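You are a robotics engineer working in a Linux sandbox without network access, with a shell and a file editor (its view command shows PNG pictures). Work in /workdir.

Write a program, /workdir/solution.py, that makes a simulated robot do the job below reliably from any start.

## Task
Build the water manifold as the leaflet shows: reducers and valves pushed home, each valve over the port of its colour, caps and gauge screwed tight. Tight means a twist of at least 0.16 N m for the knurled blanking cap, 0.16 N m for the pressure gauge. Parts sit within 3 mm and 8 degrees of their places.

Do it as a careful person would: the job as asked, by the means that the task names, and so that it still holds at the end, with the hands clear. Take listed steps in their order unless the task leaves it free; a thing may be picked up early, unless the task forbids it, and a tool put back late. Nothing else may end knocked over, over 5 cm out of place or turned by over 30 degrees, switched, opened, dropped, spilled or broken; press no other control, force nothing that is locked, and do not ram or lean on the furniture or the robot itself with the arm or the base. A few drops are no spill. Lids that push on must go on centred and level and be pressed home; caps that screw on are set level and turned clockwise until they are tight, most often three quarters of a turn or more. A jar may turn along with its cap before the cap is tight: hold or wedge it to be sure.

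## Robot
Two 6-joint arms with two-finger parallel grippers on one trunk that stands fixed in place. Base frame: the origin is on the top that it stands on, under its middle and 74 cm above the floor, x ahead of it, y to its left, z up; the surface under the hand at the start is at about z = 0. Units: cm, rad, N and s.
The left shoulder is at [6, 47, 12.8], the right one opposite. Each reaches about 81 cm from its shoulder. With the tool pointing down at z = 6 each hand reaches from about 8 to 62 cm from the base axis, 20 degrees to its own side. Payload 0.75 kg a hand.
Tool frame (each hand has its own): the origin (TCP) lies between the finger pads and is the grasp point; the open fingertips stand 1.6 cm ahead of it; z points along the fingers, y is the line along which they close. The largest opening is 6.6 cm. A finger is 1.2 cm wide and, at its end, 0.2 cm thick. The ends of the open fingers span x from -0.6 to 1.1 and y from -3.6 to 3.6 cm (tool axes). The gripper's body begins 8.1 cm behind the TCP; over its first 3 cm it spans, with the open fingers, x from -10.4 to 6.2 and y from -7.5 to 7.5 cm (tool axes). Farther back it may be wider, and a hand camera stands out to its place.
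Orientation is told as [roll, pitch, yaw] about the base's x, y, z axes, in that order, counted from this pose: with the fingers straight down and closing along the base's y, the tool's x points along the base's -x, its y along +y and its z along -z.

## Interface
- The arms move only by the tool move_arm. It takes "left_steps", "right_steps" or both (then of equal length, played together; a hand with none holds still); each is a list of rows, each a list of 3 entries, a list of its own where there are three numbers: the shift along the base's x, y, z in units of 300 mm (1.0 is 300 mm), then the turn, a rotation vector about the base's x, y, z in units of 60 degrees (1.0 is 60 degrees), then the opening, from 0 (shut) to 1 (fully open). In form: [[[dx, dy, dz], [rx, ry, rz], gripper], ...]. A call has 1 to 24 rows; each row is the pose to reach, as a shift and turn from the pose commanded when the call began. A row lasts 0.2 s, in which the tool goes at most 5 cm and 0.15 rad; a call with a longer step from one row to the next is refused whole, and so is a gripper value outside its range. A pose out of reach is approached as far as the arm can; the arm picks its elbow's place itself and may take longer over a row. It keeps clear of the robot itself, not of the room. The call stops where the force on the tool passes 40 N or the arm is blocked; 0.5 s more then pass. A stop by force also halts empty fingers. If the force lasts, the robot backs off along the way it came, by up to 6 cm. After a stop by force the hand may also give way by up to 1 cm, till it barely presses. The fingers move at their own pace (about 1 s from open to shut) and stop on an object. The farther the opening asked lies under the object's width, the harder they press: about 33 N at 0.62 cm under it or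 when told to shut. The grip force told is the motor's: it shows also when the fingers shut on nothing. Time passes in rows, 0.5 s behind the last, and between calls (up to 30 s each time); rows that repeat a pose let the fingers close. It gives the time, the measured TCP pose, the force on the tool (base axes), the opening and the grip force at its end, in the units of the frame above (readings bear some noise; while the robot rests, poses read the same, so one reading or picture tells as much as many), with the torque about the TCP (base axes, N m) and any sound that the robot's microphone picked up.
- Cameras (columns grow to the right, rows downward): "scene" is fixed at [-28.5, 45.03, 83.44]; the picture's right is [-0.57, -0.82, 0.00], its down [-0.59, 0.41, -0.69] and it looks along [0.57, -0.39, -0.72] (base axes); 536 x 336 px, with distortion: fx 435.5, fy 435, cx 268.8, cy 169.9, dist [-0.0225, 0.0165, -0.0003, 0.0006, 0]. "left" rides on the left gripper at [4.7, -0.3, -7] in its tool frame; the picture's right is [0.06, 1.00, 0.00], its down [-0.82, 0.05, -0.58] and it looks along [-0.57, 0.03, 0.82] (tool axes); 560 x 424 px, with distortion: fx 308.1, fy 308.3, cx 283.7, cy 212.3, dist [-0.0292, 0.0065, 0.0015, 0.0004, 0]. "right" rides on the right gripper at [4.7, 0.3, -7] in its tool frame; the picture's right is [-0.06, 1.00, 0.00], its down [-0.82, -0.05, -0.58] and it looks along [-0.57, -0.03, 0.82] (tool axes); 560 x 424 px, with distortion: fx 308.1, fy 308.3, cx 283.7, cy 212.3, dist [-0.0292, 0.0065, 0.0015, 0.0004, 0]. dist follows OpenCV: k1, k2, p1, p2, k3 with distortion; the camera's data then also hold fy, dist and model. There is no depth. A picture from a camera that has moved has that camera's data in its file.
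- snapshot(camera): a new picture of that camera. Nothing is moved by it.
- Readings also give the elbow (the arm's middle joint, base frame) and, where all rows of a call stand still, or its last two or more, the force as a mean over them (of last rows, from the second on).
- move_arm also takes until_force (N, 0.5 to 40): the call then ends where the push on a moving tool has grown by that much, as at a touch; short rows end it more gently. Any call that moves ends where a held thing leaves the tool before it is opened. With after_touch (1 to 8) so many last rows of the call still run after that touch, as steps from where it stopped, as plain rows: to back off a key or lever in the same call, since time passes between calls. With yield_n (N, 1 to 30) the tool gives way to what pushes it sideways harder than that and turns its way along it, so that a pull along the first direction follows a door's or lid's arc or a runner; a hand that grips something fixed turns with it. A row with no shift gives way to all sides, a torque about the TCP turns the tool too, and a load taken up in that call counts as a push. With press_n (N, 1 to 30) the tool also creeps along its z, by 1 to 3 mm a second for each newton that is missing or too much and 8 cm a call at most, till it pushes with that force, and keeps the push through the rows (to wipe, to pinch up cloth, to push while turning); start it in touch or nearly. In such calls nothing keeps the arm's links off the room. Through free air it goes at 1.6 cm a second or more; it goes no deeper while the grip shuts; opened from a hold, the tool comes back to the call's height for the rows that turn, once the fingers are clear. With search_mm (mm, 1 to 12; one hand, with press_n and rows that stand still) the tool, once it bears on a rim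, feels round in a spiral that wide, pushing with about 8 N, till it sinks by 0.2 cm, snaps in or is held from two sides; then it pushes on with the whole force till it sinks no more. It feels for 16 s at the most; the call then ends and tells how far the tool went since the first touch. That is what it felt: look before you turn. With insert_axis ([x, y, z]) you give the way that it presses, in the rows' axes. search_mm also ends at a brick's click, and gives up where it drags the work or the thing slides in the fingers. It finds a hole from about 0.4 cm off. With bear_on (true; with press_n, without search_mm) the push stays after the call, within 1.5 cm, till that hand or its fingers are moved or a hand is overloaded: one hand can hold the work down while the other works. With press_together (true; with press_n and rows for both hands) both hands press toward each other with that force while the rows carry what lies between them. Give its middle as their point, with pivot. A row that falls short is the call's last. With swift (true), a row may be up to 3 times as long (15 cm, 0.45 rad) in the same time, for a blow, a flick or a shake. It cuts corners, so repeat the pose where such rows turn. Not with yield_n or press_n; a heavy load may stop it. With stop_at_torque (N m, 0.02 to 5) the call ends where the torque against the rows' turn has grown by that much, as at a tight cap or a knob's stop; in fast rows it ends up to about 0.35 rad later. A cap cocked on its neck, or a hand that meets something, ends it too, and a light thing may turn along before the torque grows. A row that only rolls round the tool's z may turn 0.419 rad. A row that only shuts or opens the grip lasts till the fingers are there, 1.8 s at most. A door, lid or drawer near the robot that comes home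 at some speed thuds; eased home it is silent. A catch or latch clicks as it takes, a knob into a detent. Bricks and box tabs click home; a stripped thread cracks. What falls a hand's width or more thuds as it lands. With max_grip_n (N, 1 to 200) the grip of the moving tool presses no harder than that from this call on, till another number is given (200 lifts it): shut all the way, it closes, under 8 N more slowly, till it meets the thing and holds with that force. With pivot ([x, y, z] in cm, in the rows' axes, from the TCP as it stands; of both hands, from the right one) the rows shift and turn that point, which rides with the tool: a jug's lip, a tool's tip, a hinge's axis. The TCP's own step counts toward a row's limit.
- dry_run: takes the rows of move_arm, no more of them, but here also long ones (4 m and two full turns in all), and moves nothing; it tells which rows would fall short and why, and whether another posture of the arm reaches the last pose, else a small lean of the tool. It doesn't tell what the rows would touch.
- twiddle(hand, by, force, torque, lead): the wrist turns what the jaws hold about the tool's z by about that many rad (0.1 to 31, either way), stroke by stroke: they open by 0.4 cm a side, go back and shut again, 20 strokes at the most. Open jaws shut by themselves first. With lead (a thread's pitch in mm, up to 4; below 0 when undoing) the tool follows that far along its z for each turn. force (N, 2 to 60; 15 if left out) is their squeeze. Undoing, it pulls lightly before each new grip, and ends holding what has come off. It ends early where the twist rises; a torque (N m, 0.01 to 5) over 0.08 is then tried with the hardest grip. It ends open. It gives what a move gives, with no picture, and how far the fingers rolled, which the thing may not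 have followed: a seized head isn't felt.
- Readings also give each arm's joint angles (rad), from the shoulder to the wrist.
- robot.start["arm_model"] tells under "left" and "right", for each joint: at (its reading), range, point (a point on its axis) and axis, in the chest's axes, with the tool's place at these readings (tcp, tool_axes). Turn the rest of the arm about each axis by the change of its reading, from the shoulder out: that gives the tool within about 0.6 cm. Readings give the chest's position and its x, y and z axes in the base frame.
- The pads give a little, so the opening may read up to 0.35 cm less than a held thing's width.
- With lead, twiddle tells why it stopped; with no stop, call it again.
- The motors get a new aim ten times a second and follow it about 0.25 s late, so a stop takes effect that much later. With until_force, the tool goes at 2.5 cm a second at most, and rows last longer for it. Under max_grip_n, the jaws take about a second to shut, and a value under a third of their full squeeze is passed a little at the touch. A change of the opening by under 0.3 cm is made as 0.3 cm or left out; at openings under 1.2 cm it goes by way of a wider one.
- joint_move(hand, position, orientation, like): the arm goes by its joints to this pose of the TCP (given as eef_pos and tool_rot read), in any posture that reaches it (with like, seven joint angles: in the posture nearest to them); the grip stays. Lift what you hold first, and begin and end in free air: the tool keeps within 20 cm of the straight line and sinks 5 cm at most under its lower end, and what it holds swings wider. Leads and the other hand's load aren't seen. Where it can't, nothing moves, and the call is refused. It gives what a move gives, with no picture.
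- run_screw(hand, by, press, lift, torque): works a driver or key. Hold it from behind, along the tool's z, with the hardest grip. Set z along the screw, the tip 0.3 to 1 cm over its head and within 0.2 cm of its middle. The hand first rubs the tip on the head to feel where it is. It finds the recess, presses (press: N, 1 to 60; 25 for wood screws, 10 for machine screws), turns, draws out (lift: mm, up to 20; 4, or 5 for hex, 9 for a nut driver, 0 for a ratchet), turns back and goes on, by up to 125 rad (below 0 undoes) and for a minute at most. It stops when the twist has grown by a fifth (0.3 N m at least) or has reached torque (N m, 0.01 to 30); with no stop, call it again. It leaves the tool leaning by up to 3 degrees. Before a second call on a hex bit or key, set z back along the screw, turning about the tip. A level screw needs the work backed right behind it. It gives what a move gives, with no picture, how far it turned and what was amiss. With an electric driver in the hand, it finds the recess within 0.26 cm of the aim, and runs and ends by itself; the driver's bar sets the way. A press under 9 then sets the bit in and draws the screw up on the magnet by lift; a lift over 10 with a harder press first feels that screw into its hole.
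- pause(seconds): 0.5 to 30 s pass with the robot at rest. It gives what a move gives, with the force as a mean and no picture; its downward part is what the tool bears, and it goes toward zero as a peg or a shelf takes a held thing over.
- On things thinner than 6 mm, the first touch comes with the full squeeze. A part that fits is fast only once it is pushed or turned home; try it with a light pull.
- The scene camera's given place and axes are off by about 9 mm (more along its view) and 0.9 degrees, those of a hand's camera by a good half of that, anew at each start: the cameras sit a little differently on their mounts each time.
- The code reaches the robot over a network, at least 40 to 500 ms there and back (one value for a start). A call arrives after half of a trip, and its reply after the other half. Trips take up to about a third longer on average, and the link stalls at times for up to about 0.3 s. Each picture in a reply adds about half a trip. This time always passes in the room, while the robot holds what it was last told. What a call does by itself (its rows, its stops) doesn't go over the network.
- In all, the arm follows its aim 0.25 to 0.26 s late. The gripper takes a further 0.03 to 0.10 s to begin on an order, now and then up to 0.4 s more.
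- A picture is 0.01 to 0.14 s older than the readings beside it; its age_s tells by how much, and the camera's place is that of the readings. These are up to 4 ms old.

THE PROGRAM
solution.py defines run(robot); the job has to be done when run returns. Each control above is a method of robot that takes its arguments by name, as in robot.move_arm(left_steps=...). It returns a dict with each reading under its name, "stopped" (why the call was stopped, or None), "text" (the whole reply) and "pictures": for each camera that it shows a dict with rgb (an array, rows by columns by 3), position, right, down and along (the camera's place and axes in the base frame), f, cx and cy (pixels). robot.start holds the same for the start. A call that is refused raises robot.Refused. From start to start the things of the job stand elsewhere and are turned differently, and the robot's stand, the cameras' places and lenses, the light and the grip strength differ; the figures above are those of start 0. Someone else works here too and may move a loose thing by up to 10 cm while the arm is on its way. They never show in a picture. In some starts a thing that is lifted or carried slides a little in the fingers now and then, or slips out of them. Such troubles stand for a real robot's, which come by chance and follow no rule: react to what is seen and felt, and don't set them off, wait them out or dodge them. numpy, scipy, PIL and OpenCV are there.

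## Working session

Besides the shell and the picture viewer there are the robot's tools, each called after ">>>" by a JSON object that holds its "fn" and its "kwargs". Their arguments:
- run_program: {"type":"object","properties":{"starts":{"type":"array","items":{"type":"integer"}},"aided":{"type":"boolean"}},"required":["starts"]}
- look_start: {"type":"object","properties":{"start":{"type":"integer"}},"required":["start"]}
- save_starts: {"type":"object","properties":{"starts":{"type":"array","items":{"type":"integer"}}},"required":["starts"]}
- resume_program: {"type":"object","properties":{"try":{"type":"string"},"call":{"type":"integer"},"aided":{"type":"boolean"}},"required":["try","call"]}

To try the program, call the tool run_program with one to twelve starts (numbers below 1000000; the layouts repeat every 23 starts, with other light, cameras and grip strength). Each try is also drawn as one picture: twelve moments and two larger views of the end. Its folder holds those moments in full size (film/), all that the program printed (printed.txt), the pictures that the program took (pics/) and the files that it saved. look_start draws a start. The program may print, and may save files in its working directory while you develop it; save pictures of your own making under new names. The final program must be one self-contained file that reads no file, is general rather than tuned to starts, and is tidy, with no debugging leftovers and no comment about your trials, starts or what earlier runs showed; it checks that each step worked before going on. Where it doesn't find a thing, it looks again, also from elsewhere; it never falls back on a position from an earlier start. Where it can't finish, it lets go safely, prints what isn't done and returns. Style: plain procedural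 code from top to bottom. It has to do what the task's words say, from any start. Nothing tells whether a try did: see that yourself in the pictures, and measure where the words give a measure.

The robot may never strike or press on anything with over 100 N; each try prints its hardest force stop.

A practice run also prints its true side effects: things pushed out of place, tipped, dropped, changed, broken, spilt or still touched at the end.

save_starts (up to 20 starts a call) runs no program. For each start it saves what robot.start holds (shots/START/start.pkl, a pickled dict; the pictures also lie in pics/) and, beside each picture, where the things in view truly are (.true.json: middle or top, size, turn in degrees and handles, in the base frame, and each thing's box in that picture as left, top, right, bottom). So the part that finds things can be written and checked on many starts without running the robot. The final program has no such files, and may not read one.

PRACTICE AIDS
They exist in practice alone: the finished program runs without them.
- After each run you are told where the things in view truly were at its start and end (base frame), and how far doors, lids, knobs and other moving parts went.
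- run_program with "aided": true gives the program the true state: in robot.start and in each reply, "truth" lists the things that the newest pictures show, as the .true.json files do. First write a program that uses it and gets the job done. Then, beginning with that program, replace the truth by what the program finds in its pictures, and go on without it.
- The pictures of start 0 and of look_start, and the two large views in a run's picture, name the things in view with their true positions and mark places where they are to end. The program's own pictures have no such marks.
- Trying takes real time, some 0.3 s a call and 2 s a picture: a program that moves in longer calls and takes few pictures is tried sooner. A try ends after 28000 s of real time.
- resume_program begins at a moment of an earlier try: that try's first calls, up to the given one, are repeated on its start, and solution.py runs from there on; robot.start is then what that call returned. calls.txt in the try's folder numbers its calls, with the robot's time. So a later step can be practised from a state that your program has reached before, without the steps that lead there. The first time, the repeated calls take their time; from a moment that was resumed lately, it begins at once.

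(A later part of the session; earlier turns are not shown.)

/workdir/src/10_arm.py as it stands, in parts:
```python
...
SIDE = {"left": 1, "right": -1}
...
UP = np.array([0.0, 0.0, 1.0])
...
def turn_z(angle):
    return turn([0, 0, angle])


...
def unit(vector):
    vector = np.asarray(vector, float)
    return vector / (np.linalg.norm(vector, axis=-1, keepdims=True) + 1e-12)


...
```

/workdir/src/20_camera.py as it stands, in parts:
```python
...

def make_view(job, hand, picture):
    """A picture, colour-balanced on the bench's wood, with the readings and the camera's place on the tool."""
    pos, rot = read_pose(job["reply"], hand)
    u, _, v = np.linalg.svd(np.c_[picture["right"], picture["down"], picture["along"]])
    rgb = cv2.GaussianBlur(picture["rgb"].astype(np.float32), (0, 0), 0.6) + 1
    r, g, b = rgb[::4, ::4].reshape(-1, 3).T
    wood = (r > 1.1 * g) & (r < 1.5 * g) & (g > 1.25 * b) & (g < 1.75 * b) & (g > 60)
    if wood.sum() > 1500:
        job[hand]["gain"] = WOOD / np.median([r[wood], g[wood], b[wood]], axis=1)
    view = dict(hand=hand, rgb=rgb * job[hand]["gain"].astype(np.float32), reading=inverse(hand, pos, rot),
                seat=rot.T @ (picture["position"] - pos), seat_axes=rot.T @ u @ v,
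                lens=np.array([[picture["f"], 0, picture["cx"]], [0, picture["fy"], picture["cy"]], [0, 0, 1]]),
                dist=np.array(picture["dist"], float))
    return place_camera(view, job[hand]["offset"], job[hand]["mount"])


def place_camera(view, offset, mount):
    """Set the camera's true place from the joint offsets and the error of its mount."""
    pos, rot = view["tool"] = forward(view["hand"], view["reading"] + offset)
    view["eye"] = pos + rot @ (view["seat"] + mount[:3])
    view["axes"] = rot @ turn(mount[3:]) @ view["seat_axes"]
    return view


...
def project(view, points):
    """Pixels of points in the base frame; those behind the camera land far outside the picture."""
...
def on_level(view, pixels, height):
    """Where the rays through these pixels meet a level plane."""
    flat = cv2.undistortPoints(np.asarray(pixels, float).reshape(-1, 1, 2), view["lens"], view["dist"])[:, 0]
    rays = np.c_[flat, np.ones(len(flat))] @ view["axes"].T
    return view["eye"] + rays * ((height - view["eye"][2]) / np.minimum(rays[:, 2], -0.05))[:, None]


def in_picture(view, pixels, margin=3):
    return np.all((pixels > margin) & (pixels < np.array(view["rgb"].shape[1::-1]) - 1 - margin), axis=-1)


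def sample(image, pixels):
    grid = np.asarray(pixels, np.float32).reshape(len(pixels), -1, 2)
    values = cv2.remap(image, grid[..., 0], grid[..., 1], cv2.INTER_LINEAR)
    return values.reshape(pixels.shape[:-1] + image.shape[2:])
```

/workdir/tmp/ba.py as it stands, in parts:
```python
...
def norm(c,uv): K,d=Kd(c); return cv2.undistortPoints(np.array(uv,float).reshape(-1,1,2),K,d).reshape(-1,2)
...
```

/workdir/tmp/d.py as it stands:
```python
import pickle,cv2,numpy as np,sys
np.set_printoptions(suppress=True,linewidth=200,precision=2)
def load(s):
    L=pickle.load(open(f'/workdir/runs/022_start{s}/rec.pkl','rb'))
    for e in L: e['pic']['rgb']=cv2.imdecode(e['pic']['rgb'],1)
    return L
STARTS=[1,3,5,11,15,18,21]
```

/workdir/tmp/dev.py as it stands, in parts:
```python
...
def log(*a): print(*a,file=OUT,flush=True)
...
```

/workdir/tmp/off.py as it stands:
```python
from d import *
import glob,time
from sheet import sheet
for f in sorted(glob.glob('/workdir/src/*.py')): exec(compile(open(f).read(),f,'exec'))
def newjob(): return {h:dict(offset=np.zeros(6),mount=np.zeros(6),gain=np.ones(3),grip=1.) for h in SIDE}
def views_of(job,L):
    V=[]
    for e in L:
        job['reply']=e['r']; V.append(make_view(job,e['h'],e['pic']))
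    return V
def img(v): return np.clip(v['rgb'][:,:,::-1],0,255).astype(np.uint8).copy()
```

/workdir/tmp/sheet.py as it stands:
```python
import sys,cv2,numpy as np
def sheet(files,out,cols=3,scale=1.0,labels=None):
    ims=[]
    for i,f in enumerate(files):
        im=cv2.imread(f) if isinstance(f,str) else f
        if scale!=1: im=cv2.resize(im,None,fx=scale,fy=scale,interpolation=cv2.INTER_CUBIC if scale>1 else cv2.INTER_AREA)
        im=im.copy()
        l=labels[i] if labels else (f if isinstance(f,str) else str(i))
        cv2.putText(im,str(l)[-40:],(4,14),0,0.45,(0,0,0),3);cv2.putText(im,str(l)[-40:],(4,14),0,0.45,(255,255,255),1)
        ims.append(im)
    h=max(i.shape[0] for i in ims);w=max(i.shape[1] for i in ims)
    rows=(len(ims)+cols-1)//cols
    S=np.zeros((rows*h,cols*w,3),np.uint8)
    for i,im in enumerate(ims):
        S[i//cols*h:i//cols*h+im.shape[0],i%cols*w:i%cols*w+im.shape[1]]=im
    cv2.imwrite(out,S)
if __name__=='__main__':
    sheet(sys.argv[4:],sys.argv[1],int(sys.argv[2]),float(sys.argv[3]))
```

View /workdir/tmp/a.png

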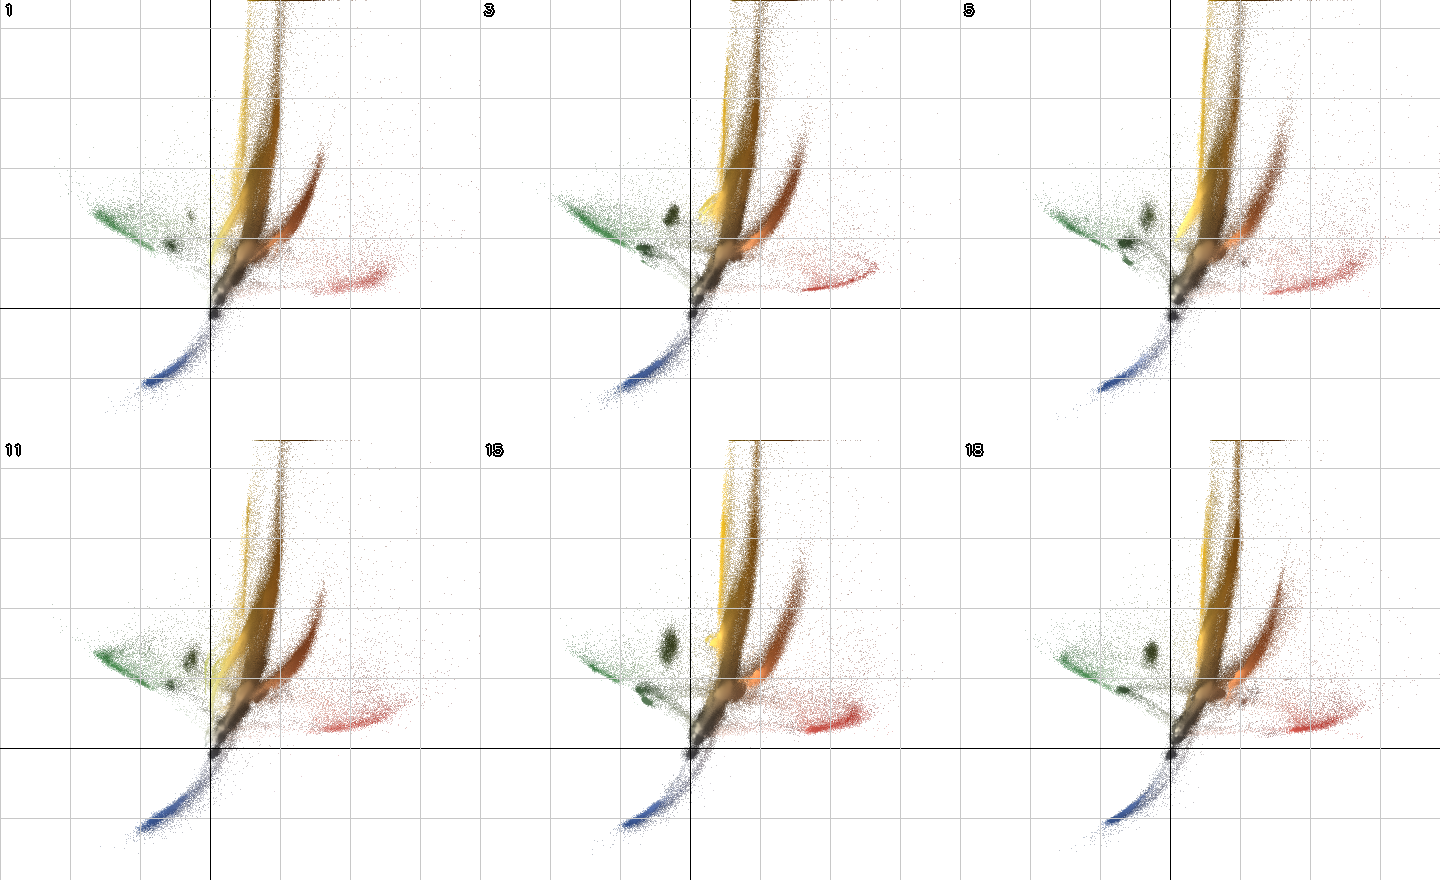

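```bash
cd /workdir && python3 - <<'E'
s=open('src/20_camera.py').read()
s=s.replace('''    return place_camera(view, job[hand]["offset"], job[hand]["mount"])
''','''    view["is"] = colour_masks(view["rgb"])
    return place_camera(view, job[hand]["offset"], job[hand]["mount"])
''')
s=s.replace('''def make_view(job''','''def colour_masks(rgb):
    """Which pixels have which of the job's colours."""
    warm, rich = np.log(rgb[..., 0] / rgb[..., 1]), np.log(rgb[..., 1] / rgb[..., 2])
    lit = rgb.max(-1) > 45
    red = lit & (warm > 0.6) & (rich < 0.1 + 0.4 * warm)
    coppery = warm > np.maximum(0.3 + 0.27 * rich, 0.42)
    return dict(blue=lit & (warm < -0.08) & (rich < -0.2), green=lit & (warm < -0.25) & (rich > 0.2), red=red,
                copper=lit & coppery & ~red & (rich > 0.35), gold=lit & ~coppery & (rich > 0.6) & (warm > -0.05),
                white=(rgb[..., 2] > 85) & (abs(warm - 0.04) < 0.12) & (abs(rich - 0.08) < 0.15),
                wood=(rgb[..., 0] > 70) & ~coppery & (warm > 0.13) & (abs(rich - 0.42) < 0.16),
                dark=(rgb.max(-1) < 75) & (abs(warm - 0.08) < 0.25) & (rich < 0.45) | (rgb.max(-1) < 32))


def make_view(job''')
s+='''

def blobs(mask, least=12):
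    """The pixels (column, row) of each connected patch of a mask."""
    count, labels, stats, _ = cv2.connectedComponentsWithStats(mask.astype(np.uint8))
    found = []
    for k in np.flatnonzero(stats[1:, 4] >= least) + 1:
        left, top, width, height = stats[k, :4]
        found.append(np.argwhere(labels[top:top + height, left:left + width] == k)[:, ::-1] + [left, top])
    return found


def find_edges(view, pixels, inward, reach):
    """The strongest colour step near each pixel along its normal: how far off it lies, and how strong it is."""
    along = np.arange(-reach - 1, reach + 1.01, 0.5)
    profile = sample(view["rgb"], pixels[:, None] + along[:, None] * inward[:, None])
    step = np.linalg.norm(np.sqrt(profile[:, 2:]) - np.sqrt(profile[:, :-2]), axis=2)
    best = np.clip((step * np.exp(-0.5 * (along[1:-1] / reach) ** 2)).argmax(1), 1, len(along) - 4)
    before, peak, after = (step[np.arange(len(best)), best + k] for k in (-1, 0, 1))
    fine = np.clip(0.5 * (before - after) / np.minimum(before - 2 * peak + after, -1e-6), -1, 1)
    return along[best + 1] + 0.5 * fine, peak


def fit_outline(views, outline, start, spread, reaches=(6, 4, 3, 2, 2)):
    """Fit a model's parameters to the edges in the views.

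    outline(values, view) gives points on the model's outline, their tangents, and which of them the view can see.
    Returns the values, the share of the outline that met an edge, and how many points did.
    """
    values = start = np.array(start, float)
    for reach in reaches:
        seen, expected = [], 0
        for view in views:
            points, tangents, visible = outline(values, view)
            pixels = project(view, points)
            normals = unit((project(view, points + 0.01 * tangents) - pixels)[:, ::-1] * [1, -1])
            visible = visible & in_picture(view, pixels) & (sample(view["fingers"], pixels) == 0)
            off, strength = find_edges(view, pixels, normals, reach)
            use = visible & (strength > 0.25)
            expected += visible.sum()
            if use.any():
                seen.append((view, use, (pixels + off[:, None] * normals)[use], normals[use]))

        def misses(x):
            return np.concatenate([np.sum((project(view, outline(x, view)[0][use]) - edge) * normals, 1)
                                   for view, use, edge, normals in seen] + [np.zeros(0)])

        def cost(x):
            miss = misses(x) / (reach / 4)
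            return np.r_[np.sign(miss) * np.sqrt(np.log1p(miss**2)), (x - start) / spread]

        values = least_squares(cost, values, x_scale=np.broadcast_to(spread, start.shape), max_nfev=8).x
    met = int(np.sum(abs(misses(values)) < 1.0))
    return values, met / max(expected, 1), met
'''
open('src/20_camera.py','w').write(s)
E
cd tmp; cat > c2.py <<'E'
from off import *
ims=[]
for s in STARTS[:7]:
  L=load(s); V=views_of(newjob(),L)
  for h in SIDE:
    m=np.mean([v['is']['dark'] for v in V if v['hand']==h],0); ims.append(np.repeat((m*255).astype(np.uint8)[...,None],3,2))
sheet(ims[:12],'a.png',4,.6)
E
python3 c2.py
```

```text
(no output)
```

View /workdir/tmp/a.png

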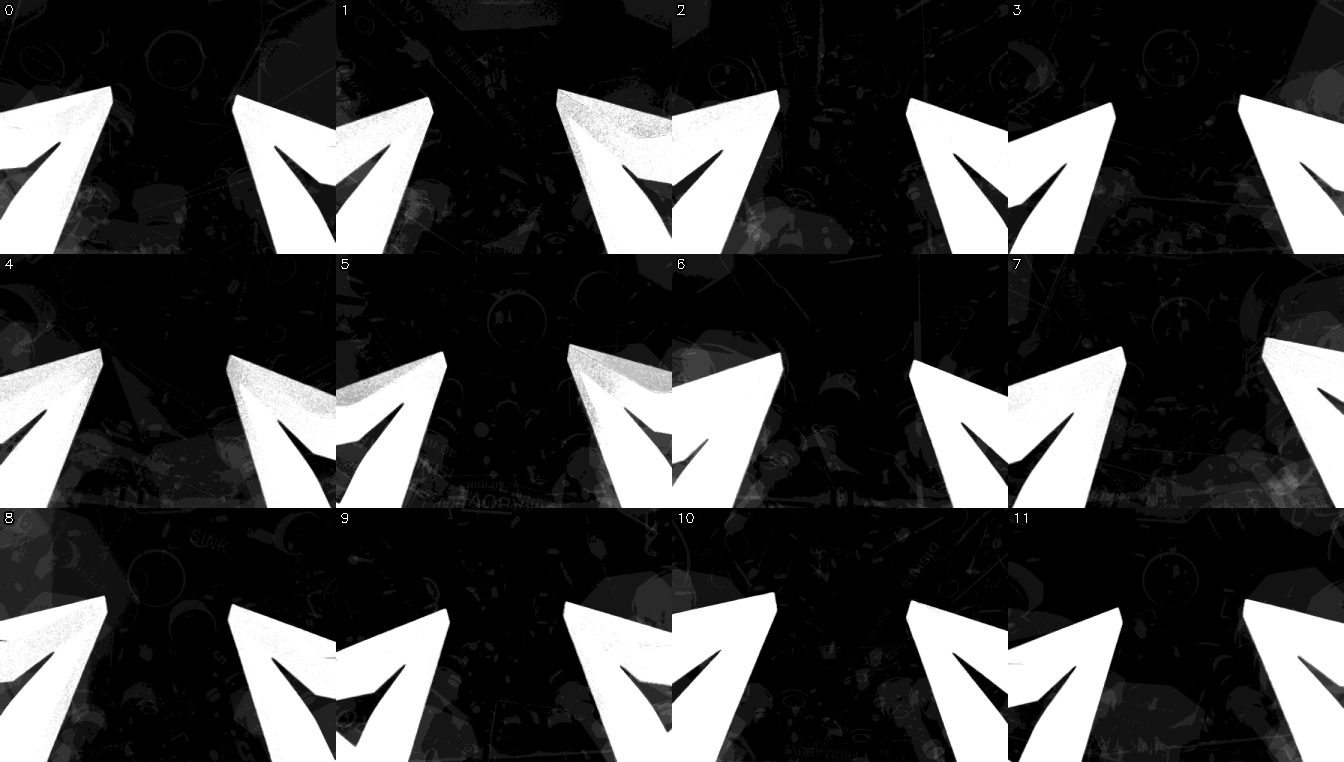

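```bash
cd /workdir && cat > src/30_manifold.py <<'E'


# ---------------------------------------------------------------- the manifold

STATIONS = dict(blue=14.0, green=7.0, yellow=0.0, red=-7.0, stud=-14.0)
COLOURS = ("blue", "green", "yellow", "red")
RING_TOP, STUD_TOP, BOARD_TOP = 7.35, 6.2, 1.2


def circle(centre, radius, count):
    """Points and tangents of a level circle."""
    angles = np.linspace(0, 2 * np.pi, count, endpoint=False)
    out = np.c_[np.cos(angles), np.sin(angles), np.zeros(count)]
    return centre + radius * out, np.cross(UP, out)


def segment(start, end, count):
    """Points and tangents along a straight edge, short of its corners."""
    start, end = np.array(start, float), np.array(end, float)
    return start + np.outer((np.arange(count) + 1) / (count + 1), end - start), np.tile(unit(end - start), (count, 1))


def joined(pieces):
    return [np.concatenate(column) for column in zip(*pieces)]


def manifold_marks(ring_top=RING_TOP, outer=1.56, inner=1.12, label_x=-3.8, half=(0.7, 2.5), screw=(3.79, 18.78, 1.25, .37), label_z=1.22):
    """The sharp edges of the manifold in its own frame: port rings, labels and screw heads."""
    pieces = [circle([x * screw[0], y * screw[1], screw[2]], screw[3], 8) for x in (-1, 1) for y in (-1, 1)]
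    for name, y in STATIONS.items():
        corners = np.array([[-1, -1, 0], [1, -1, 0], [1, 1, 0], [-1, 1, 0]]) * [*half, 0] + [label_x, y, label_z]
        pieces += [segment(corners[k - 1], corners[k], count) for k, count in enumerate((7, 3, 7, 3))]
        if name in COLOURS:
            pieces += [circle([0, y, ring_top], radius, 16) for radius in (outer, inner)]
    return joined(pieces)


MARKS = manifold_marks()


def on_manifold(manifold, points):
    """Base-frame places of points in the frame of the manifold, which stands at (x, y, yaw)."""
    return np.asarray(points, float) @ turn_z(manifold[2]).T + [manifold[0], manifold[1], 0]


def manifold_outline(manifold, view):
    points, tangents = MARKS
    eye = (view["eye"] - [manifold[0], manifold[1], 0]) @ turn_z(manifold[2])
    at_bar = points + (eye - points) * ((RING_TOP - points[:, 2]) / (eye[2] - points[:, 2]))[:, None]
    visible = (points[:, 2] > 5) | (np.sign(points[:, 0]) * at_bar[:, 0] > 1.5)
    return on_manifold(manifold, points), tangents @ turn_z(manifold[2]).T, visible


def port_rings(view):
    """The blue, green and red port rings in a view, as (colour, pixel of the middle)."""
    rings = []
    for colour in ("blue", "green", "red"):
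        for pixels in blobs(view["is"][colour], 40):
            flat = on_level(view, pixels, RING_TOP - 0.1)[:, :2]
            middle = np.linalg.lstsq(np.c_[2 * flat, np.ones(len(flat))], np.sum(flat**2, 1), rcond=None)[0][:2]
            radii = np.linalg.norm(flat - middle, axis=1)
            sectors = np.unique(np.floor(np.arctan2(*(flat - middle).T) / np.pi * 6))
            if 1.1 < radii.mean() < 1.65 and radii.std() < 0.23 and len(sectors) >= 10:
                rings.append((colour, project(view, np.r_[middle, RING_TOP - 0.1])))
    return rings


def calibrate(job, views):
    """Find the manifold and, with it, each arm's joint offsets and camera mount. False if it isn't seen enough."""
    sights = [(view, colour, pixel) for view in views for colour, pixel in port_rings(view)]
    guesses = np.array([on_level(view, pixel, RING_TOP)[0, :2] - [0, STATIONS[colour]]
                        for view, colour, pixel in sights]).reshape(-1, 2)
    if any(sum(view["hand"] == hand for view, _, _ in sights) < 4 for hand in SIDE):
        return False
    start = np.r_[np.median(guesses, 0), np.zeros(25)]
    spread = np.r_[5, 5, 0.2, np.tile(np.r_[np.radians([2.5] * 6), [0.5] * 3, np.radians([0.5] * 3)], 2)]

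    def placed(values, view):
        own = values[3:15] if view["hand"] == "left" else values[15:]
        return place_camera(view, own[:6], own[6:])

    def ring_cost(values):
        miss = np.concatenate([project(placed(values, view), on_manifold(values, [0, STATIONS[colour], RING_TOP - 0.1]))
                               - pixel for view, colour, pixel in sights]) / 2
        return np.r_[np.sign(miss) * np.sqrt(2 * np.hypot(1, miss) - 2), (values - start) / spread]

    def outline(values, view):
        return manifold_outline(values, placed(values, view))

    rough = least_squares(ring_cost, start, x_scale=spread, max_nfev=60).x
    near = [view for view in views if in_picture(view, project(view, outline(rough, view)[0])).sum() > 30]
    values, share, _ = fit_outline(near, outline, start, spread, (6, 4, 3, 2, 2), rough)
    job["manifold"] = values[:3]
    for hand, own in (("left", values[3:15]), ("right", values[15:])):
        job[hand].update(offset=own[:6], mount=own[6:])
    for view in views:
        placed(values, view)
    return share
E
python3 - <<'E'
s=open('src/20_camera.py').read()
s=s.replace("reaches=(6, 4, 3, 2, 2)):","reaches=(6, 4, 3, 2, 2), guess=None):").replace("    values = start = np.array(start, float)\n","    start = np.array(start, float)\n    values = start if guess is None else guess\n")
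s=s.replace('''    view["is"] = colour_masks(view["rgb"])
''','''    view["is"] = colour_masks(view["rgb"])
    view["fingers"] = cv2.dilate(cv2.morphologyEx(view["is"]["dark"].astype(np.uint8), cv2.MORPH_OPEN, np.ones((9, 9))), np.ones((11, 11)))
''')
open('src/20_camera.py','w').write(s)
E
cd tmp; cat > c3.py <<'E'
from off import *
CAL={}
for s in STARTS:
    L=load(s); job=newjob(); V=views_of(job,L); t=time.time()
    r=calibrate(job,V[:14])
    print(s,[len(port_rings(v)) for v in V[:14]],round(r,2),round(time.time()-t),job['manifold'][:2],np.degrees(job['manifold'][2]).round(2))
    for h in SIDE: print('   ',np.degrees(job[h]['offset']),job[h]['mount'][:3],np.degrees(job[h]['mount'][3:]))
    CAL[s]={k:job[k] for k in('left','right','manifold')}
pickle.dump(CAL,open('cal.pkl','wb'))
E
python3 c3.py
```

```text
1 [0, 0, 2, 3, 2, 2, 2, 0, 0, 2, 3, 3, 3, 1] 0.88 5 [28.15 -1.36] -0.67
    [ 1.18  0.82 -1.03 -1.57 -1.26 -2.44] [ 0.13 -0.04 -0.58] [ 0.66 -0.23  0.06]
    [ 0.35  0.84 -0.53 -3.14  1.07  3.51] [ 0.06  0.72 -0.36] [-0.1  -0.06  0.06]
3 [0, 0, 2, 3, 3, 3, 2, 0, 0, 2, 3, 3, 3, 1] 0.88 5 [28.81 -0.79] 0.27
    [ 0.93  0.58 -0.08 -3.66 -1.9  -4.05] [-0.03 -0.   -0.08] [0.18 0.42 0.17]
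    [ 0.01  0.21 -0.11  0.78 -2.94  0.47] [ 0.3   0.08 -0.15] [-0.69 -0.08  0.04]
5 [1, 2, 3, 3, 2, 3, 3, 0, 0, 0, 3, 3, 2, 0] 0.88 7 [28.47  8.73] -0.38
    [-0.    0.3  -0.45  1.24 -1.49  1.41] [ 0.35  0.29 -0.11] [-0.01 -0.34 -0.15]
    [ 0.75  0.93 -0.14 -3.69 -0.76 -0.69] [ 0.3   0.09 -0.64] [ 0.56 -0.23 -0.02]
11 [0, 0, 2, 3, 2, 2, 1, 0, 0, 3, 3, 3, 3, 1] 0.84 7 [22.7  -5.71] -0.11
    [-0.49 -0.27  0.43  1.66  1.1  -2.45] [ 0.31 -0.22  0.34] [-0.16 -0.27  0.16]
    [-1.27 -0.31 -0.02  3.96  1.44 -0.11] [-0.41 -0.71  0.47] [ 0.01 -0.23 -0.03]
15 [0, 0, 0, 2, 3, 2, 1, 0, 0, 1, 3, 3, 2, 1] 0.79 4 [16.85  9.62] 1.26
    [ 0.15  0.2   0.8  -1.85  1.94  1.67] [ 0.08  0.05 -0.58] [-0.13  0.26 -0.08]
    [ 0.46 -0.26 -0.5   2.78 -0.15  0.9 ] [ 0.62  0.12 -0.77] [-0.1  -0.14  0.02]
18 [0, 2, 3, 3, 3, 3, 3, 0, 0, 0, 3, 3, 1, 0] 0.84 5 [28.58  8.76] -0.48
    [ 0.59  0.09 -0.25 -0.14 -2.36  4.38] [-0.35 -0.04  0.26] [-0.45 -0.01 -0.2 ]
    [-2.3  -0.96  0.81  3.03  1.44 -0.06] [ 0.25 -0.23 -0.29] [-0.12  0.05  0.01]
21 [0, 0, 2, 2, 3, 3, 2, 0, 0, 2, 3, 3, 2, 1] 0.85 6 [28.21 -0.79] 0.39
    [-1.31 -0.59  0.76  2.68  0.1   1.11] [-0.04  0.3  -0.09] [ 0.57 -0.07 -0.11]
    [-0.99 -1.    0.33  3.85 -1.51  1.78] [ 0.62 -0.59 -0.81] [ 0.13 -0.22  0.24]
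```

```bash
cd /workdir/tmp; cat > c4.py <<'E'
from off import *
import off
CAL=pickle.load(open('cal.pkl','rb')); D=[]
for s in STARTS:
    L=load(s); job=newjob(); job.update(CAL[s]); V=views_of(job,L)
    d0=np.array([7.35,1.56,1.12,-3.8,.7,2.5,3.79,18.78,1.25,.37,1.22])
    g=np.r_[job['manifold'],job['left']['offset'],job['left']['mount'],job['right']['offset'],job['right']['mount'],d0]
    start=np.r_[g[:2],np.zeros(25),d0]
    spread=np.r_[5,5,.2,np.tile(np.r_[np.radians([2.5]*6),[.5]*3,np.radians([.5]*3)],2),[.3]*10,.01]
    cache={}
    def outline(x,v):
        d=x[27:]; k=d.tobytes()
        if k not in cache: cache[k]=manifold_marks(d[0],d[1],d[2],d[3],d[4:6],d[6:10],d[10])
        off.MARKS=cache[k]; own=x[3:15] if v['hand']=='left' else x[15:27]
        return manifold_outline(x,place_camera(v,own[:6],own[6:]))
    near=[v for v in V[:14] if in_picture(v,project(v,outline(g,v)[0])).sum()>30]
    x,share,n=fit_outline(near,outline,start,spread,(3,2,2),g)
    print(s,round(share,2),n,x[:2],np.degrees(x[2]).round(2),x[27:].round(2)); D.append(x[27:])
print(np.mean(D,0).round(3))
ims=[]
for v in near[:6]:
    P,T,vis=outline(x,v); im=cv2.resize(img(v),None,fx=3,fy=3,interpolation=cv2.INTER_CUBIC); uv=project(v,P)
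    for u in uv[vis]: cv2.circle(im,tuple(int(t) for t in (u*3+1)*16),20,(255,0,255),-1,16,4)
    c=np.clip((np.median(uv[in_picture(v,uv)],0)*3).astype(int),[380,230],[1300,1040]); ims.append(im[c[1]-230:c[1]+230,c[0]-380:c[0]+380])
sheet(ims[:4],'a.png',2,1)
E
python3 c4.py
```

```text
1 0.89 2015 [28.15 -1.37] -0.66 [ 7.28  1.55  1.11 -3.8   0.71  2.52  3.8  18.81  1.22  0.37  1.22]
3 0.9 2043 [28.82 -0.79] 0.3 [ 7.3   1.55  1.1  -3.8   0.72  2.52  3.8  18.81  1.23  0.37  1.22]
5 0.9 2058 [28.47  8.71] -0.39 [ 7.25  1.56  1.11 -3.82  0.72  2.52  3.81 18.8   1.23  0.37  1.22]
11 0.87 2037 [22.72 -5.72] -0.14 [ 7.34  1.56  1.1  -3.78  0.73  2.53  3.8  18.81  1.26  0.37  1.22]
15 0.82 1208 [16.81  9.6 ] 1.34 [ 7.31  1.55  1.1  -3.73  0.74  2.54  3.83 18.81  1.28  0.39  1.22]
18 0.87 1855 [28.39  8.67] -0.76 [ 7.3   1.56  1.11 -3.77  0.72  2.52  3.79 18.79  1.25  0.36  1.22]
21 0.86 1902 [28.28 -0.67] 0.36 [ 7.38  1.56  1.11 -3.74  0.72  2.52  3.79 18.8   1.33  0.33  1.23]
[ 7.31  1.55  1.1  -3.78  0.72  2.52  3.8  18.8   1.25  0.36  1.22]
```

View /workdir/tmp/a.png

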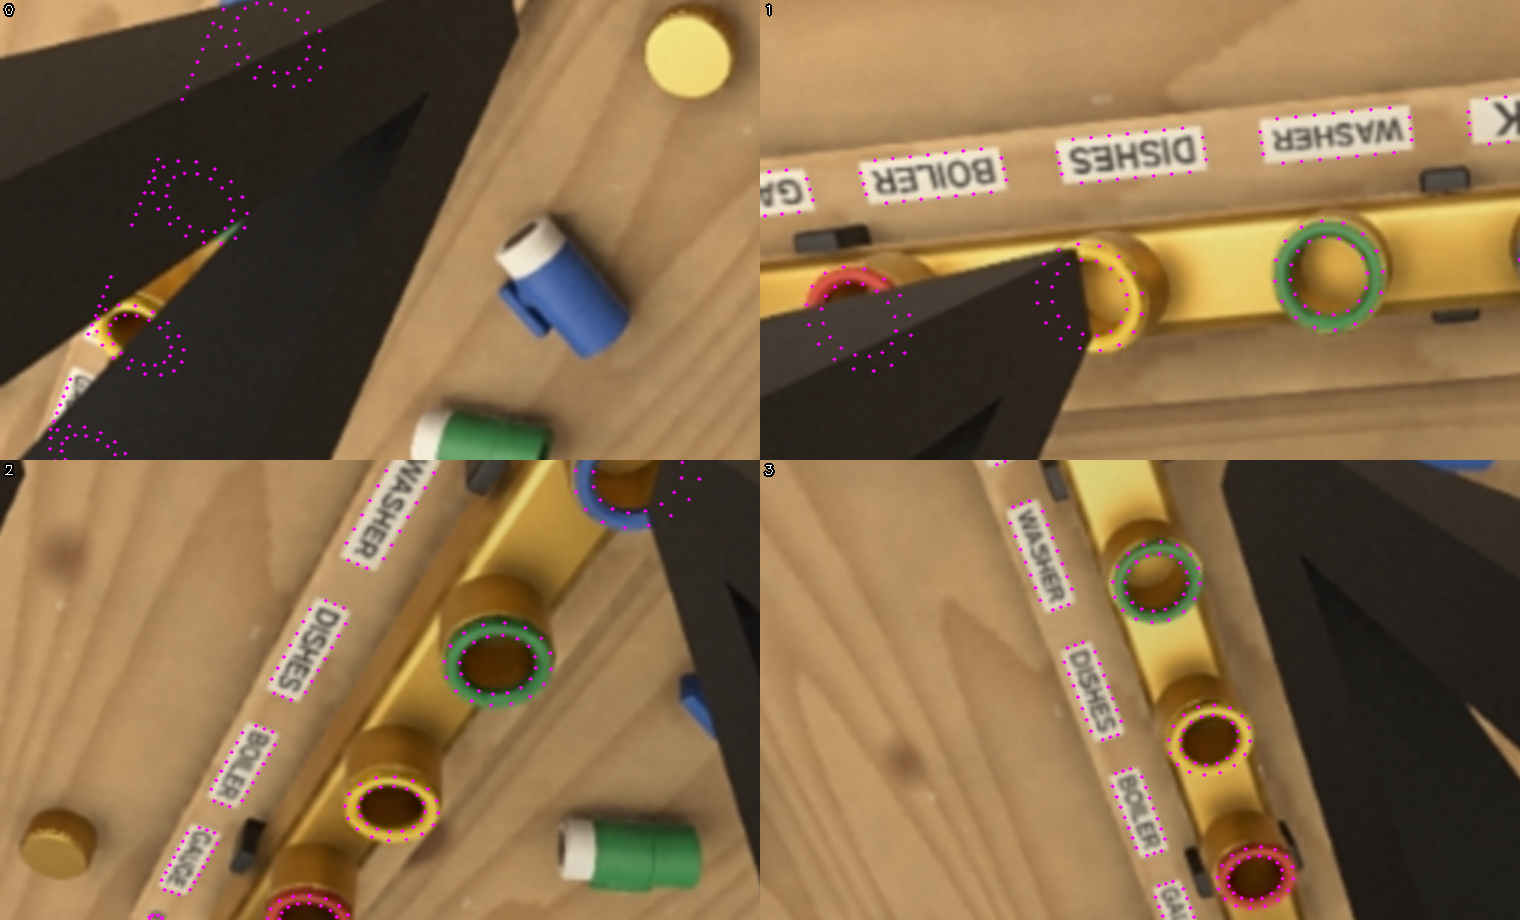

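```bash
cd /workdir && python3 - <<'E'
s=open('src/30_manifold.py').read()
s=s.replace('''            pieces += [circle([0, y, ring_top], radius, 16) for radius in (outer, inner)]
''','''            rim, bore = circle([0, y, ring_top], outer, 24), circle([0, y, ring_top], inner, 24)
            pieces += [rim, (bore[0], -bore[1])]
''').replace('''    visible = (points[:, 2] > 5) | (np.sign(points[:, 0]) * at_bar[:, 0] > 1.5)
''','''    wall_hidden = np.sum(np.cross(tangents, UP) * unit(eye - points), 1) < 0.08
    visible = np.where(points[:, 2] > 5, wall_hidden, np.sign(points[:, 0]) * at_bar[:, 0] > 1.5)
''')
open('src/30_manifold.py','w').write(s)
E
cd tmp; python3 c4.py; cat > c5.py <<'E'
from off import *
ims=[]
for s in (1,3,11):
    L=load(s)
    for e in L[14:]:
        if 'valve' in e['tag'] or 'gauge' in e['tag']: ims.append(e['pic']['rgb'][20:190,200:370,::-1][::-1,::-1])
sheet(ims,'a.png',5,1.8)
print([(t['name'],t['size'],t['centre'],t['yaw'],t['tilt']) for t in L[16]['truth']][:5])
E
python3 c5.py
```

```text
1 0.89 1885 [28.16 -1.36] -0.65 [ 7.31  1.55  1.13 -3.81  0.71  2.52  3.8  18.81  1.22  0.37  1.22]
3 0.9 1908 [28.83 -0.8 ] 0.28 [ 7.33  1.56  1.13 -3.8   0.72  2.52  3.8  18.81  1.22  0.37  1.22]
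5 0.91 1923 [28.48  8.73] -0.37 [ 7.29  1.56  1.13 -3.83  0.72  2.52  3.81 18.81  1.22  0.36  1.22]
11 0.87 1942 [22.71 -5.69] -0.09 [ 7.32  1.6   1.09 -3.79  0.73  2.53  3.8  18.81  1.25  0.37  1.22]
15 0.83 1111 [16.76  9.6 ] 1.37 [ 7.37  1.55  1.12 -3.75  0.74  2.54  3.81 18.77  1.18  0.39  1.22]
18 0.87 1738 [28.39  8.67] -0.76 [ 7.35  1.56  1.13 -3.77  0.72  2.52  3.79 18.78  1.25  0.36  1.22]
21 0.87 1794 [28.28 -0.68] 0.34 [ 7.38  1.57  1.12 -3.74  0.72  2.52  3.79 18.8   1.33  0.33  1.22]
[ 7.33  1.57  1.12 -3.78  0.72  2.52  3.8  18.8   1.24  0.36  1.22]
[('copper reducer', [2.2, 2.2, 7.4], [35.4, -4.2, 1.1], 135.0, 90), ('blue valve', [2.7, 4.0, 5.6], [31.3, -24.2, 1.2], -140.0, 90), ('knurled blanking cap', [3.2, 3.2, 1.6], [21.6, 22.7, 0.8], 161.0, 0), ('copper reducer', [2.2, 2.2, 7.4], [3.0, 13.1, 1.1], 127.0, 90), ('green valve', [2.7, 4.0, 5.6], [7.7, -10.7, 1.2], 165.0, 90)]
```

View /workdir/tmp/a.png

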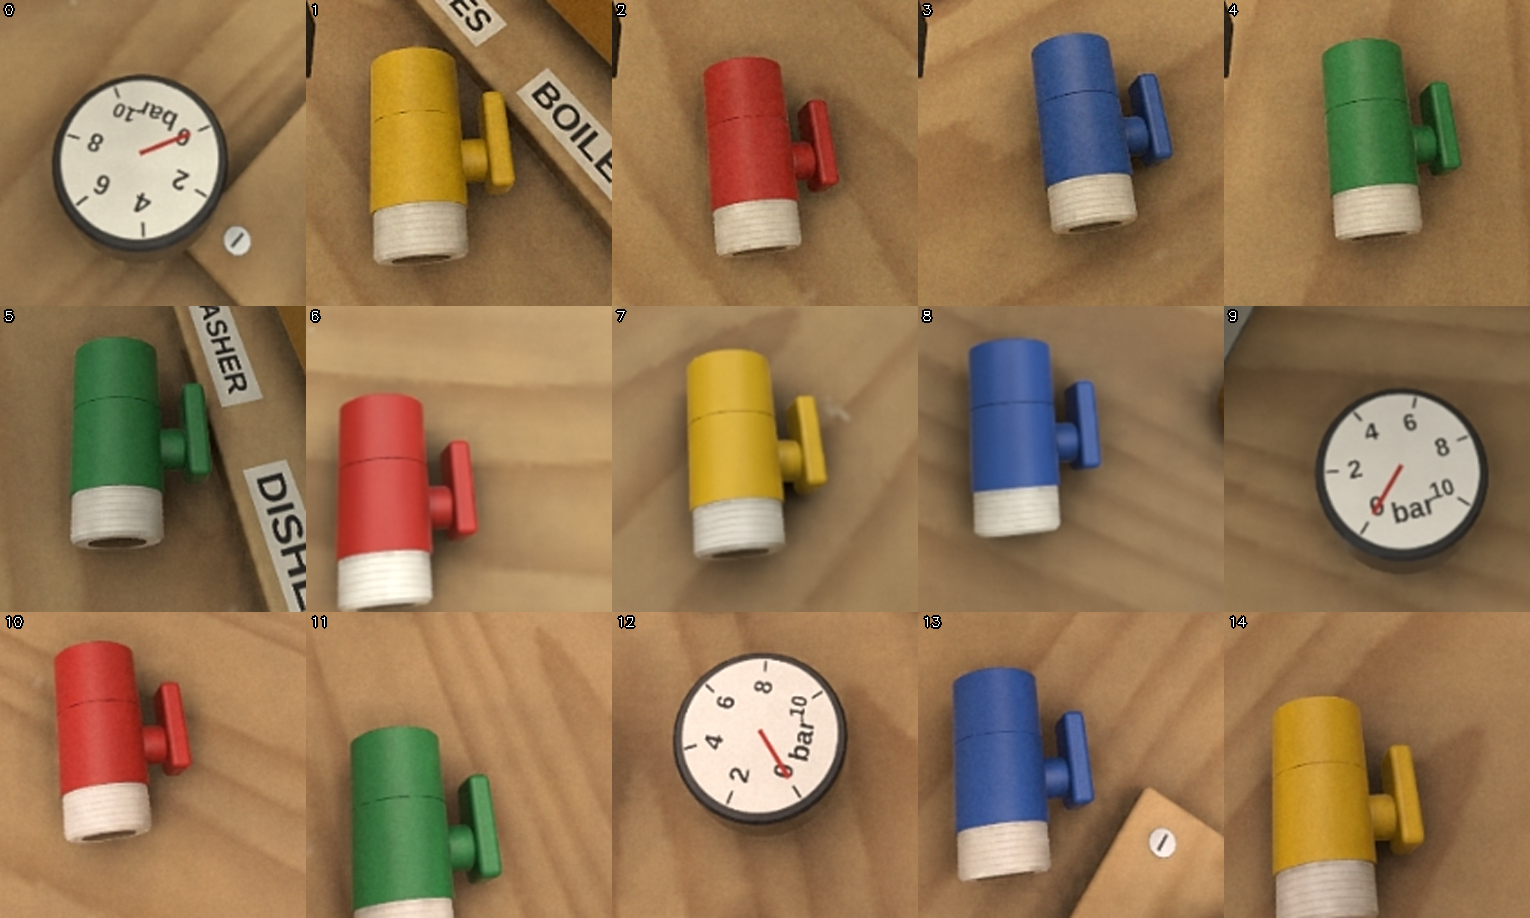

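```bash
cd /workdir && python3 - <<'E'
s=open('src/30_manifold.py').read()
a=s.index('def manifold_marks'); b=s.index('MARKS = ')
s=s[:a]+'''def manifold_marks():
    """The sharp edges of the manifold in its own frame: port rings, labels and screw heads."""
    pieces = [circle([x, y, 1.24], 0.37, 8) for x in (-3.8, 3.8) for y in (-18.8, 18.8)]
    for name, y in STATIONS.items():
        corners = np.array([[-1, -1, 0], [1, -1, 0], [1, 1, 0], [-1, 1, 0]]) * [0.72, 2.52, 0] + [-3.8, y, 1.22]
        pieces += [segment(corners[k - 1], corners[k], count) for k, count in enumerate((7, 3, 7, 3))]
        if name in COLOURS:
            rim, bore = circle([0, y, RING_TOP], 1.56, 24), circle([0, y, RING_TOP], 1.125, 24)
            pieces += [rim, (bore[0], -bore[1])]
    return joined(pieces)


'''+s[b:]
s=s.replace("7.35, 6.2","7.32, 6.2")
open('src/30_manifold.py','w').write(s)
E
cd tmp; python3 c3.py >/dev/null; cat > c6.py <<'E'
from off import *
CAL=pickle.load(open('cal.pkl','rb')); ims=[]
for s in STARTS:
    L=load(s); job=newjob(); job.update(CAL[s]); V=views_of(job,L)
    for h in SIDE:
        W=[v for v in V if v['hand']==h]; med=np.median([v['rgb'][...,0] for v in W],0); v=W[0]
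        m=cv2.resize(med,None,fx=4,fy=4,interpolation=cv2.INTER_LINEAR)<100
        C=sorted(cv2.findContours(m.astype(np.uint8),cv2.RETR_EXTERNAL,cv2.CHAIN_APPROX_NONE)[0],key=cv2.contourArea)[-2:]
        p,R=v['tool']; eye=R.T@(v['eye']-p); o=[]
        for c in sorted(C,key=lambda c:c[:,0,0].mean()):
            P=(cv2.approxPolyDP(c,5,True)[:,0]-1.5)/4; P=P[(P[:,0]>3)&(P[:,0]<556)&(P[:,1]<200)]; P=P[np.argsort(P[:,1])]
            f=cv2.undistortPoints(P.reshape(-1,1,2),v['lens'],v['dist'])[:,0]; d=np.c_[f,np.ones(len(f))]@v['axes'].T@R
            o.append((eye+d*((1.6-eye[2])/d[:,2])[:,None])[:2,:2].ravel())
        print(s,h,*o)
        if s==3: ims.append(cv2.resize(np.clip(np.median([v['rgb'] for v in W],0)[100:,:,::-1]*2.2,0,255).astype(np.uint8),None,fx=1.4,fy=1.4))
sheet(ims,'a.png',2,1)
E
python3 c6.py
```

```text
1 left [ 0.78 -3.4   0.72 -3.74] [0.71 3.29 0.69 3.55]
1 right [ 0.78 -3.42  0.79 -3.57] [0.8  3.36 0.7  3.82]
3 left [ 0.78 -3.64  0.78 -3.49] [0.75 3.26 0.71 3.6 ]
3 right [ 0.78 -3.34  0.74 -3.69] [0.77 3.38 0.68 3.81]
5 left [ 0.73 -3.27  0.6  -3.78] [0.78 3.43 0.77 3.65]
5 right [ 0.66 -3.56  0.61 -3.95] [0.72 3.44 0.7  3.3 ]
11 left [ 0.74 -3.12  0.73 -3.32] [0.72 3.47 0.63 3.91]
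11 right [ 0.72 -3.36  0.7  -3.6 ] [0.75 3.39 0.69 3.81]
15 left [ 0.94 -3.42  0.65 -4.56] [0.85 3.24 0.86 3.4 ]
15 right [ 0.88 -3.17  0.87 -3.41] [0.9  3.41 0.78 3.91]
18 left [ 0.93 -3.15  0.91 -3.37] [0.9  3.45 0.38 5.73]
18 right [ 0.69 -3.36  0.6  -3.82] [0.76 3.29 0.67 3.72]
21 left [ 0.73 -3.64  0.74 -3.46] [0.71 3.35 0.7  3.57]
21 right [ 0.84 -3.27  0.77 -3.64] [0.82 3.57 0.81 3.42]
```

View /workdir/tmp/a.png

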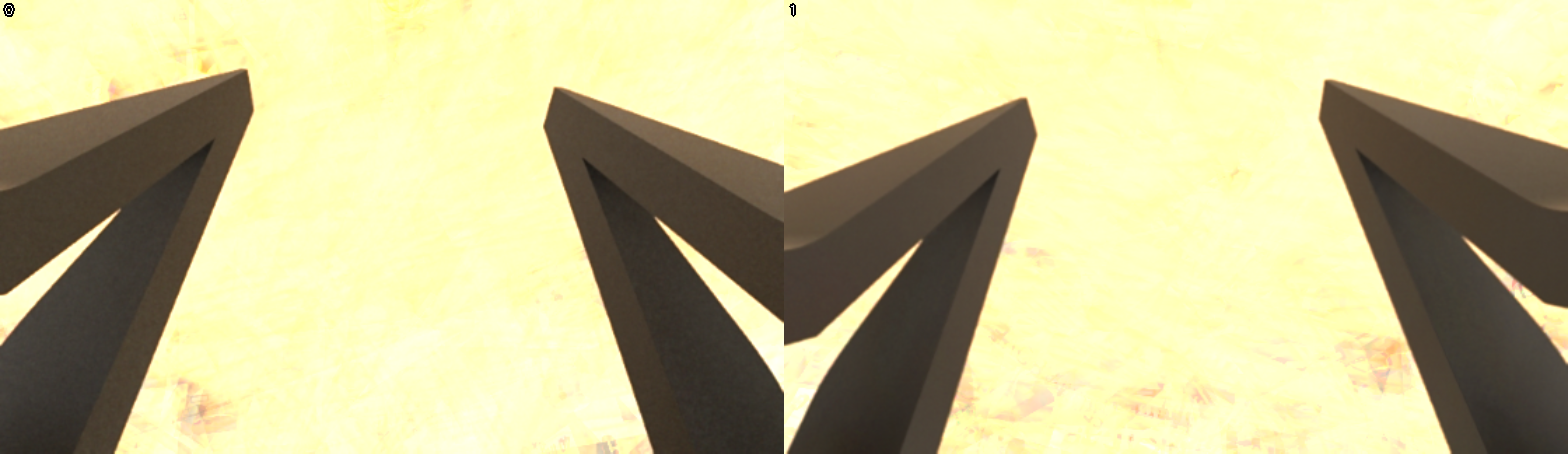

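```bash
cd /workdir/tmp; cat > c7.py <<'E'
from off import *
CAL=pickle.load(open('cal.pkl','rb')); W=[]
for s in STARTS:
    L=load(s); job=newjob(); job.update(CAL[s]); V=views_of(job,L)
    for h in SIDE:
        U=[v for v in V if v['hand']==h]; v=dict(U[0]); v['rgb']=np.median([v['rgb'] for v in U],0).astype(np.float32); v['fingers']=v['fingers']*0; W.append(v)
def outline(x,v):
    w,xf,sf,xo,wo,so=x; P=[]
    for s in (1,-1):
        P+=[segment([-.6,s*w,1.6],[.6,s*w,1.6],4),segment([xf,s*w,1.6],[xf-sf*3,s*w,-1.4],6),segment([xo,s*3.55,1.6],[xo+so*3,s*(3.55+wo*3),-1.4],6)]
    P,T=joined(P); p,R=v['tool']; return P@R.T+p,T@R.T,np.ones(len(P),bool)
x,sh,n=fit_outline(W,outline,[3.33,-.6,.4,.75,.5,.4],[1,1,1,1,.001,1],(14,10,8,8,8)); print(x.round(3),sh,n)
ims=[]
for v in W[:4]:
    im=np.clip(img(v)*2.,0,255).astype(np.uint8)
    for u in project(v,outline(x,v)[0]): cv2.circle(im,tuple(int(t) for t in u*16),24,(255,0,255),-1,16,4)
    ims.append(im[110:330])
sheet(ims,'a.png',2,1.2)
E
python3 c7.py
```

```text
[ 3.36 -0.27  0.17  0.77  0.5   0.18] 0.26785714285714285 120
```

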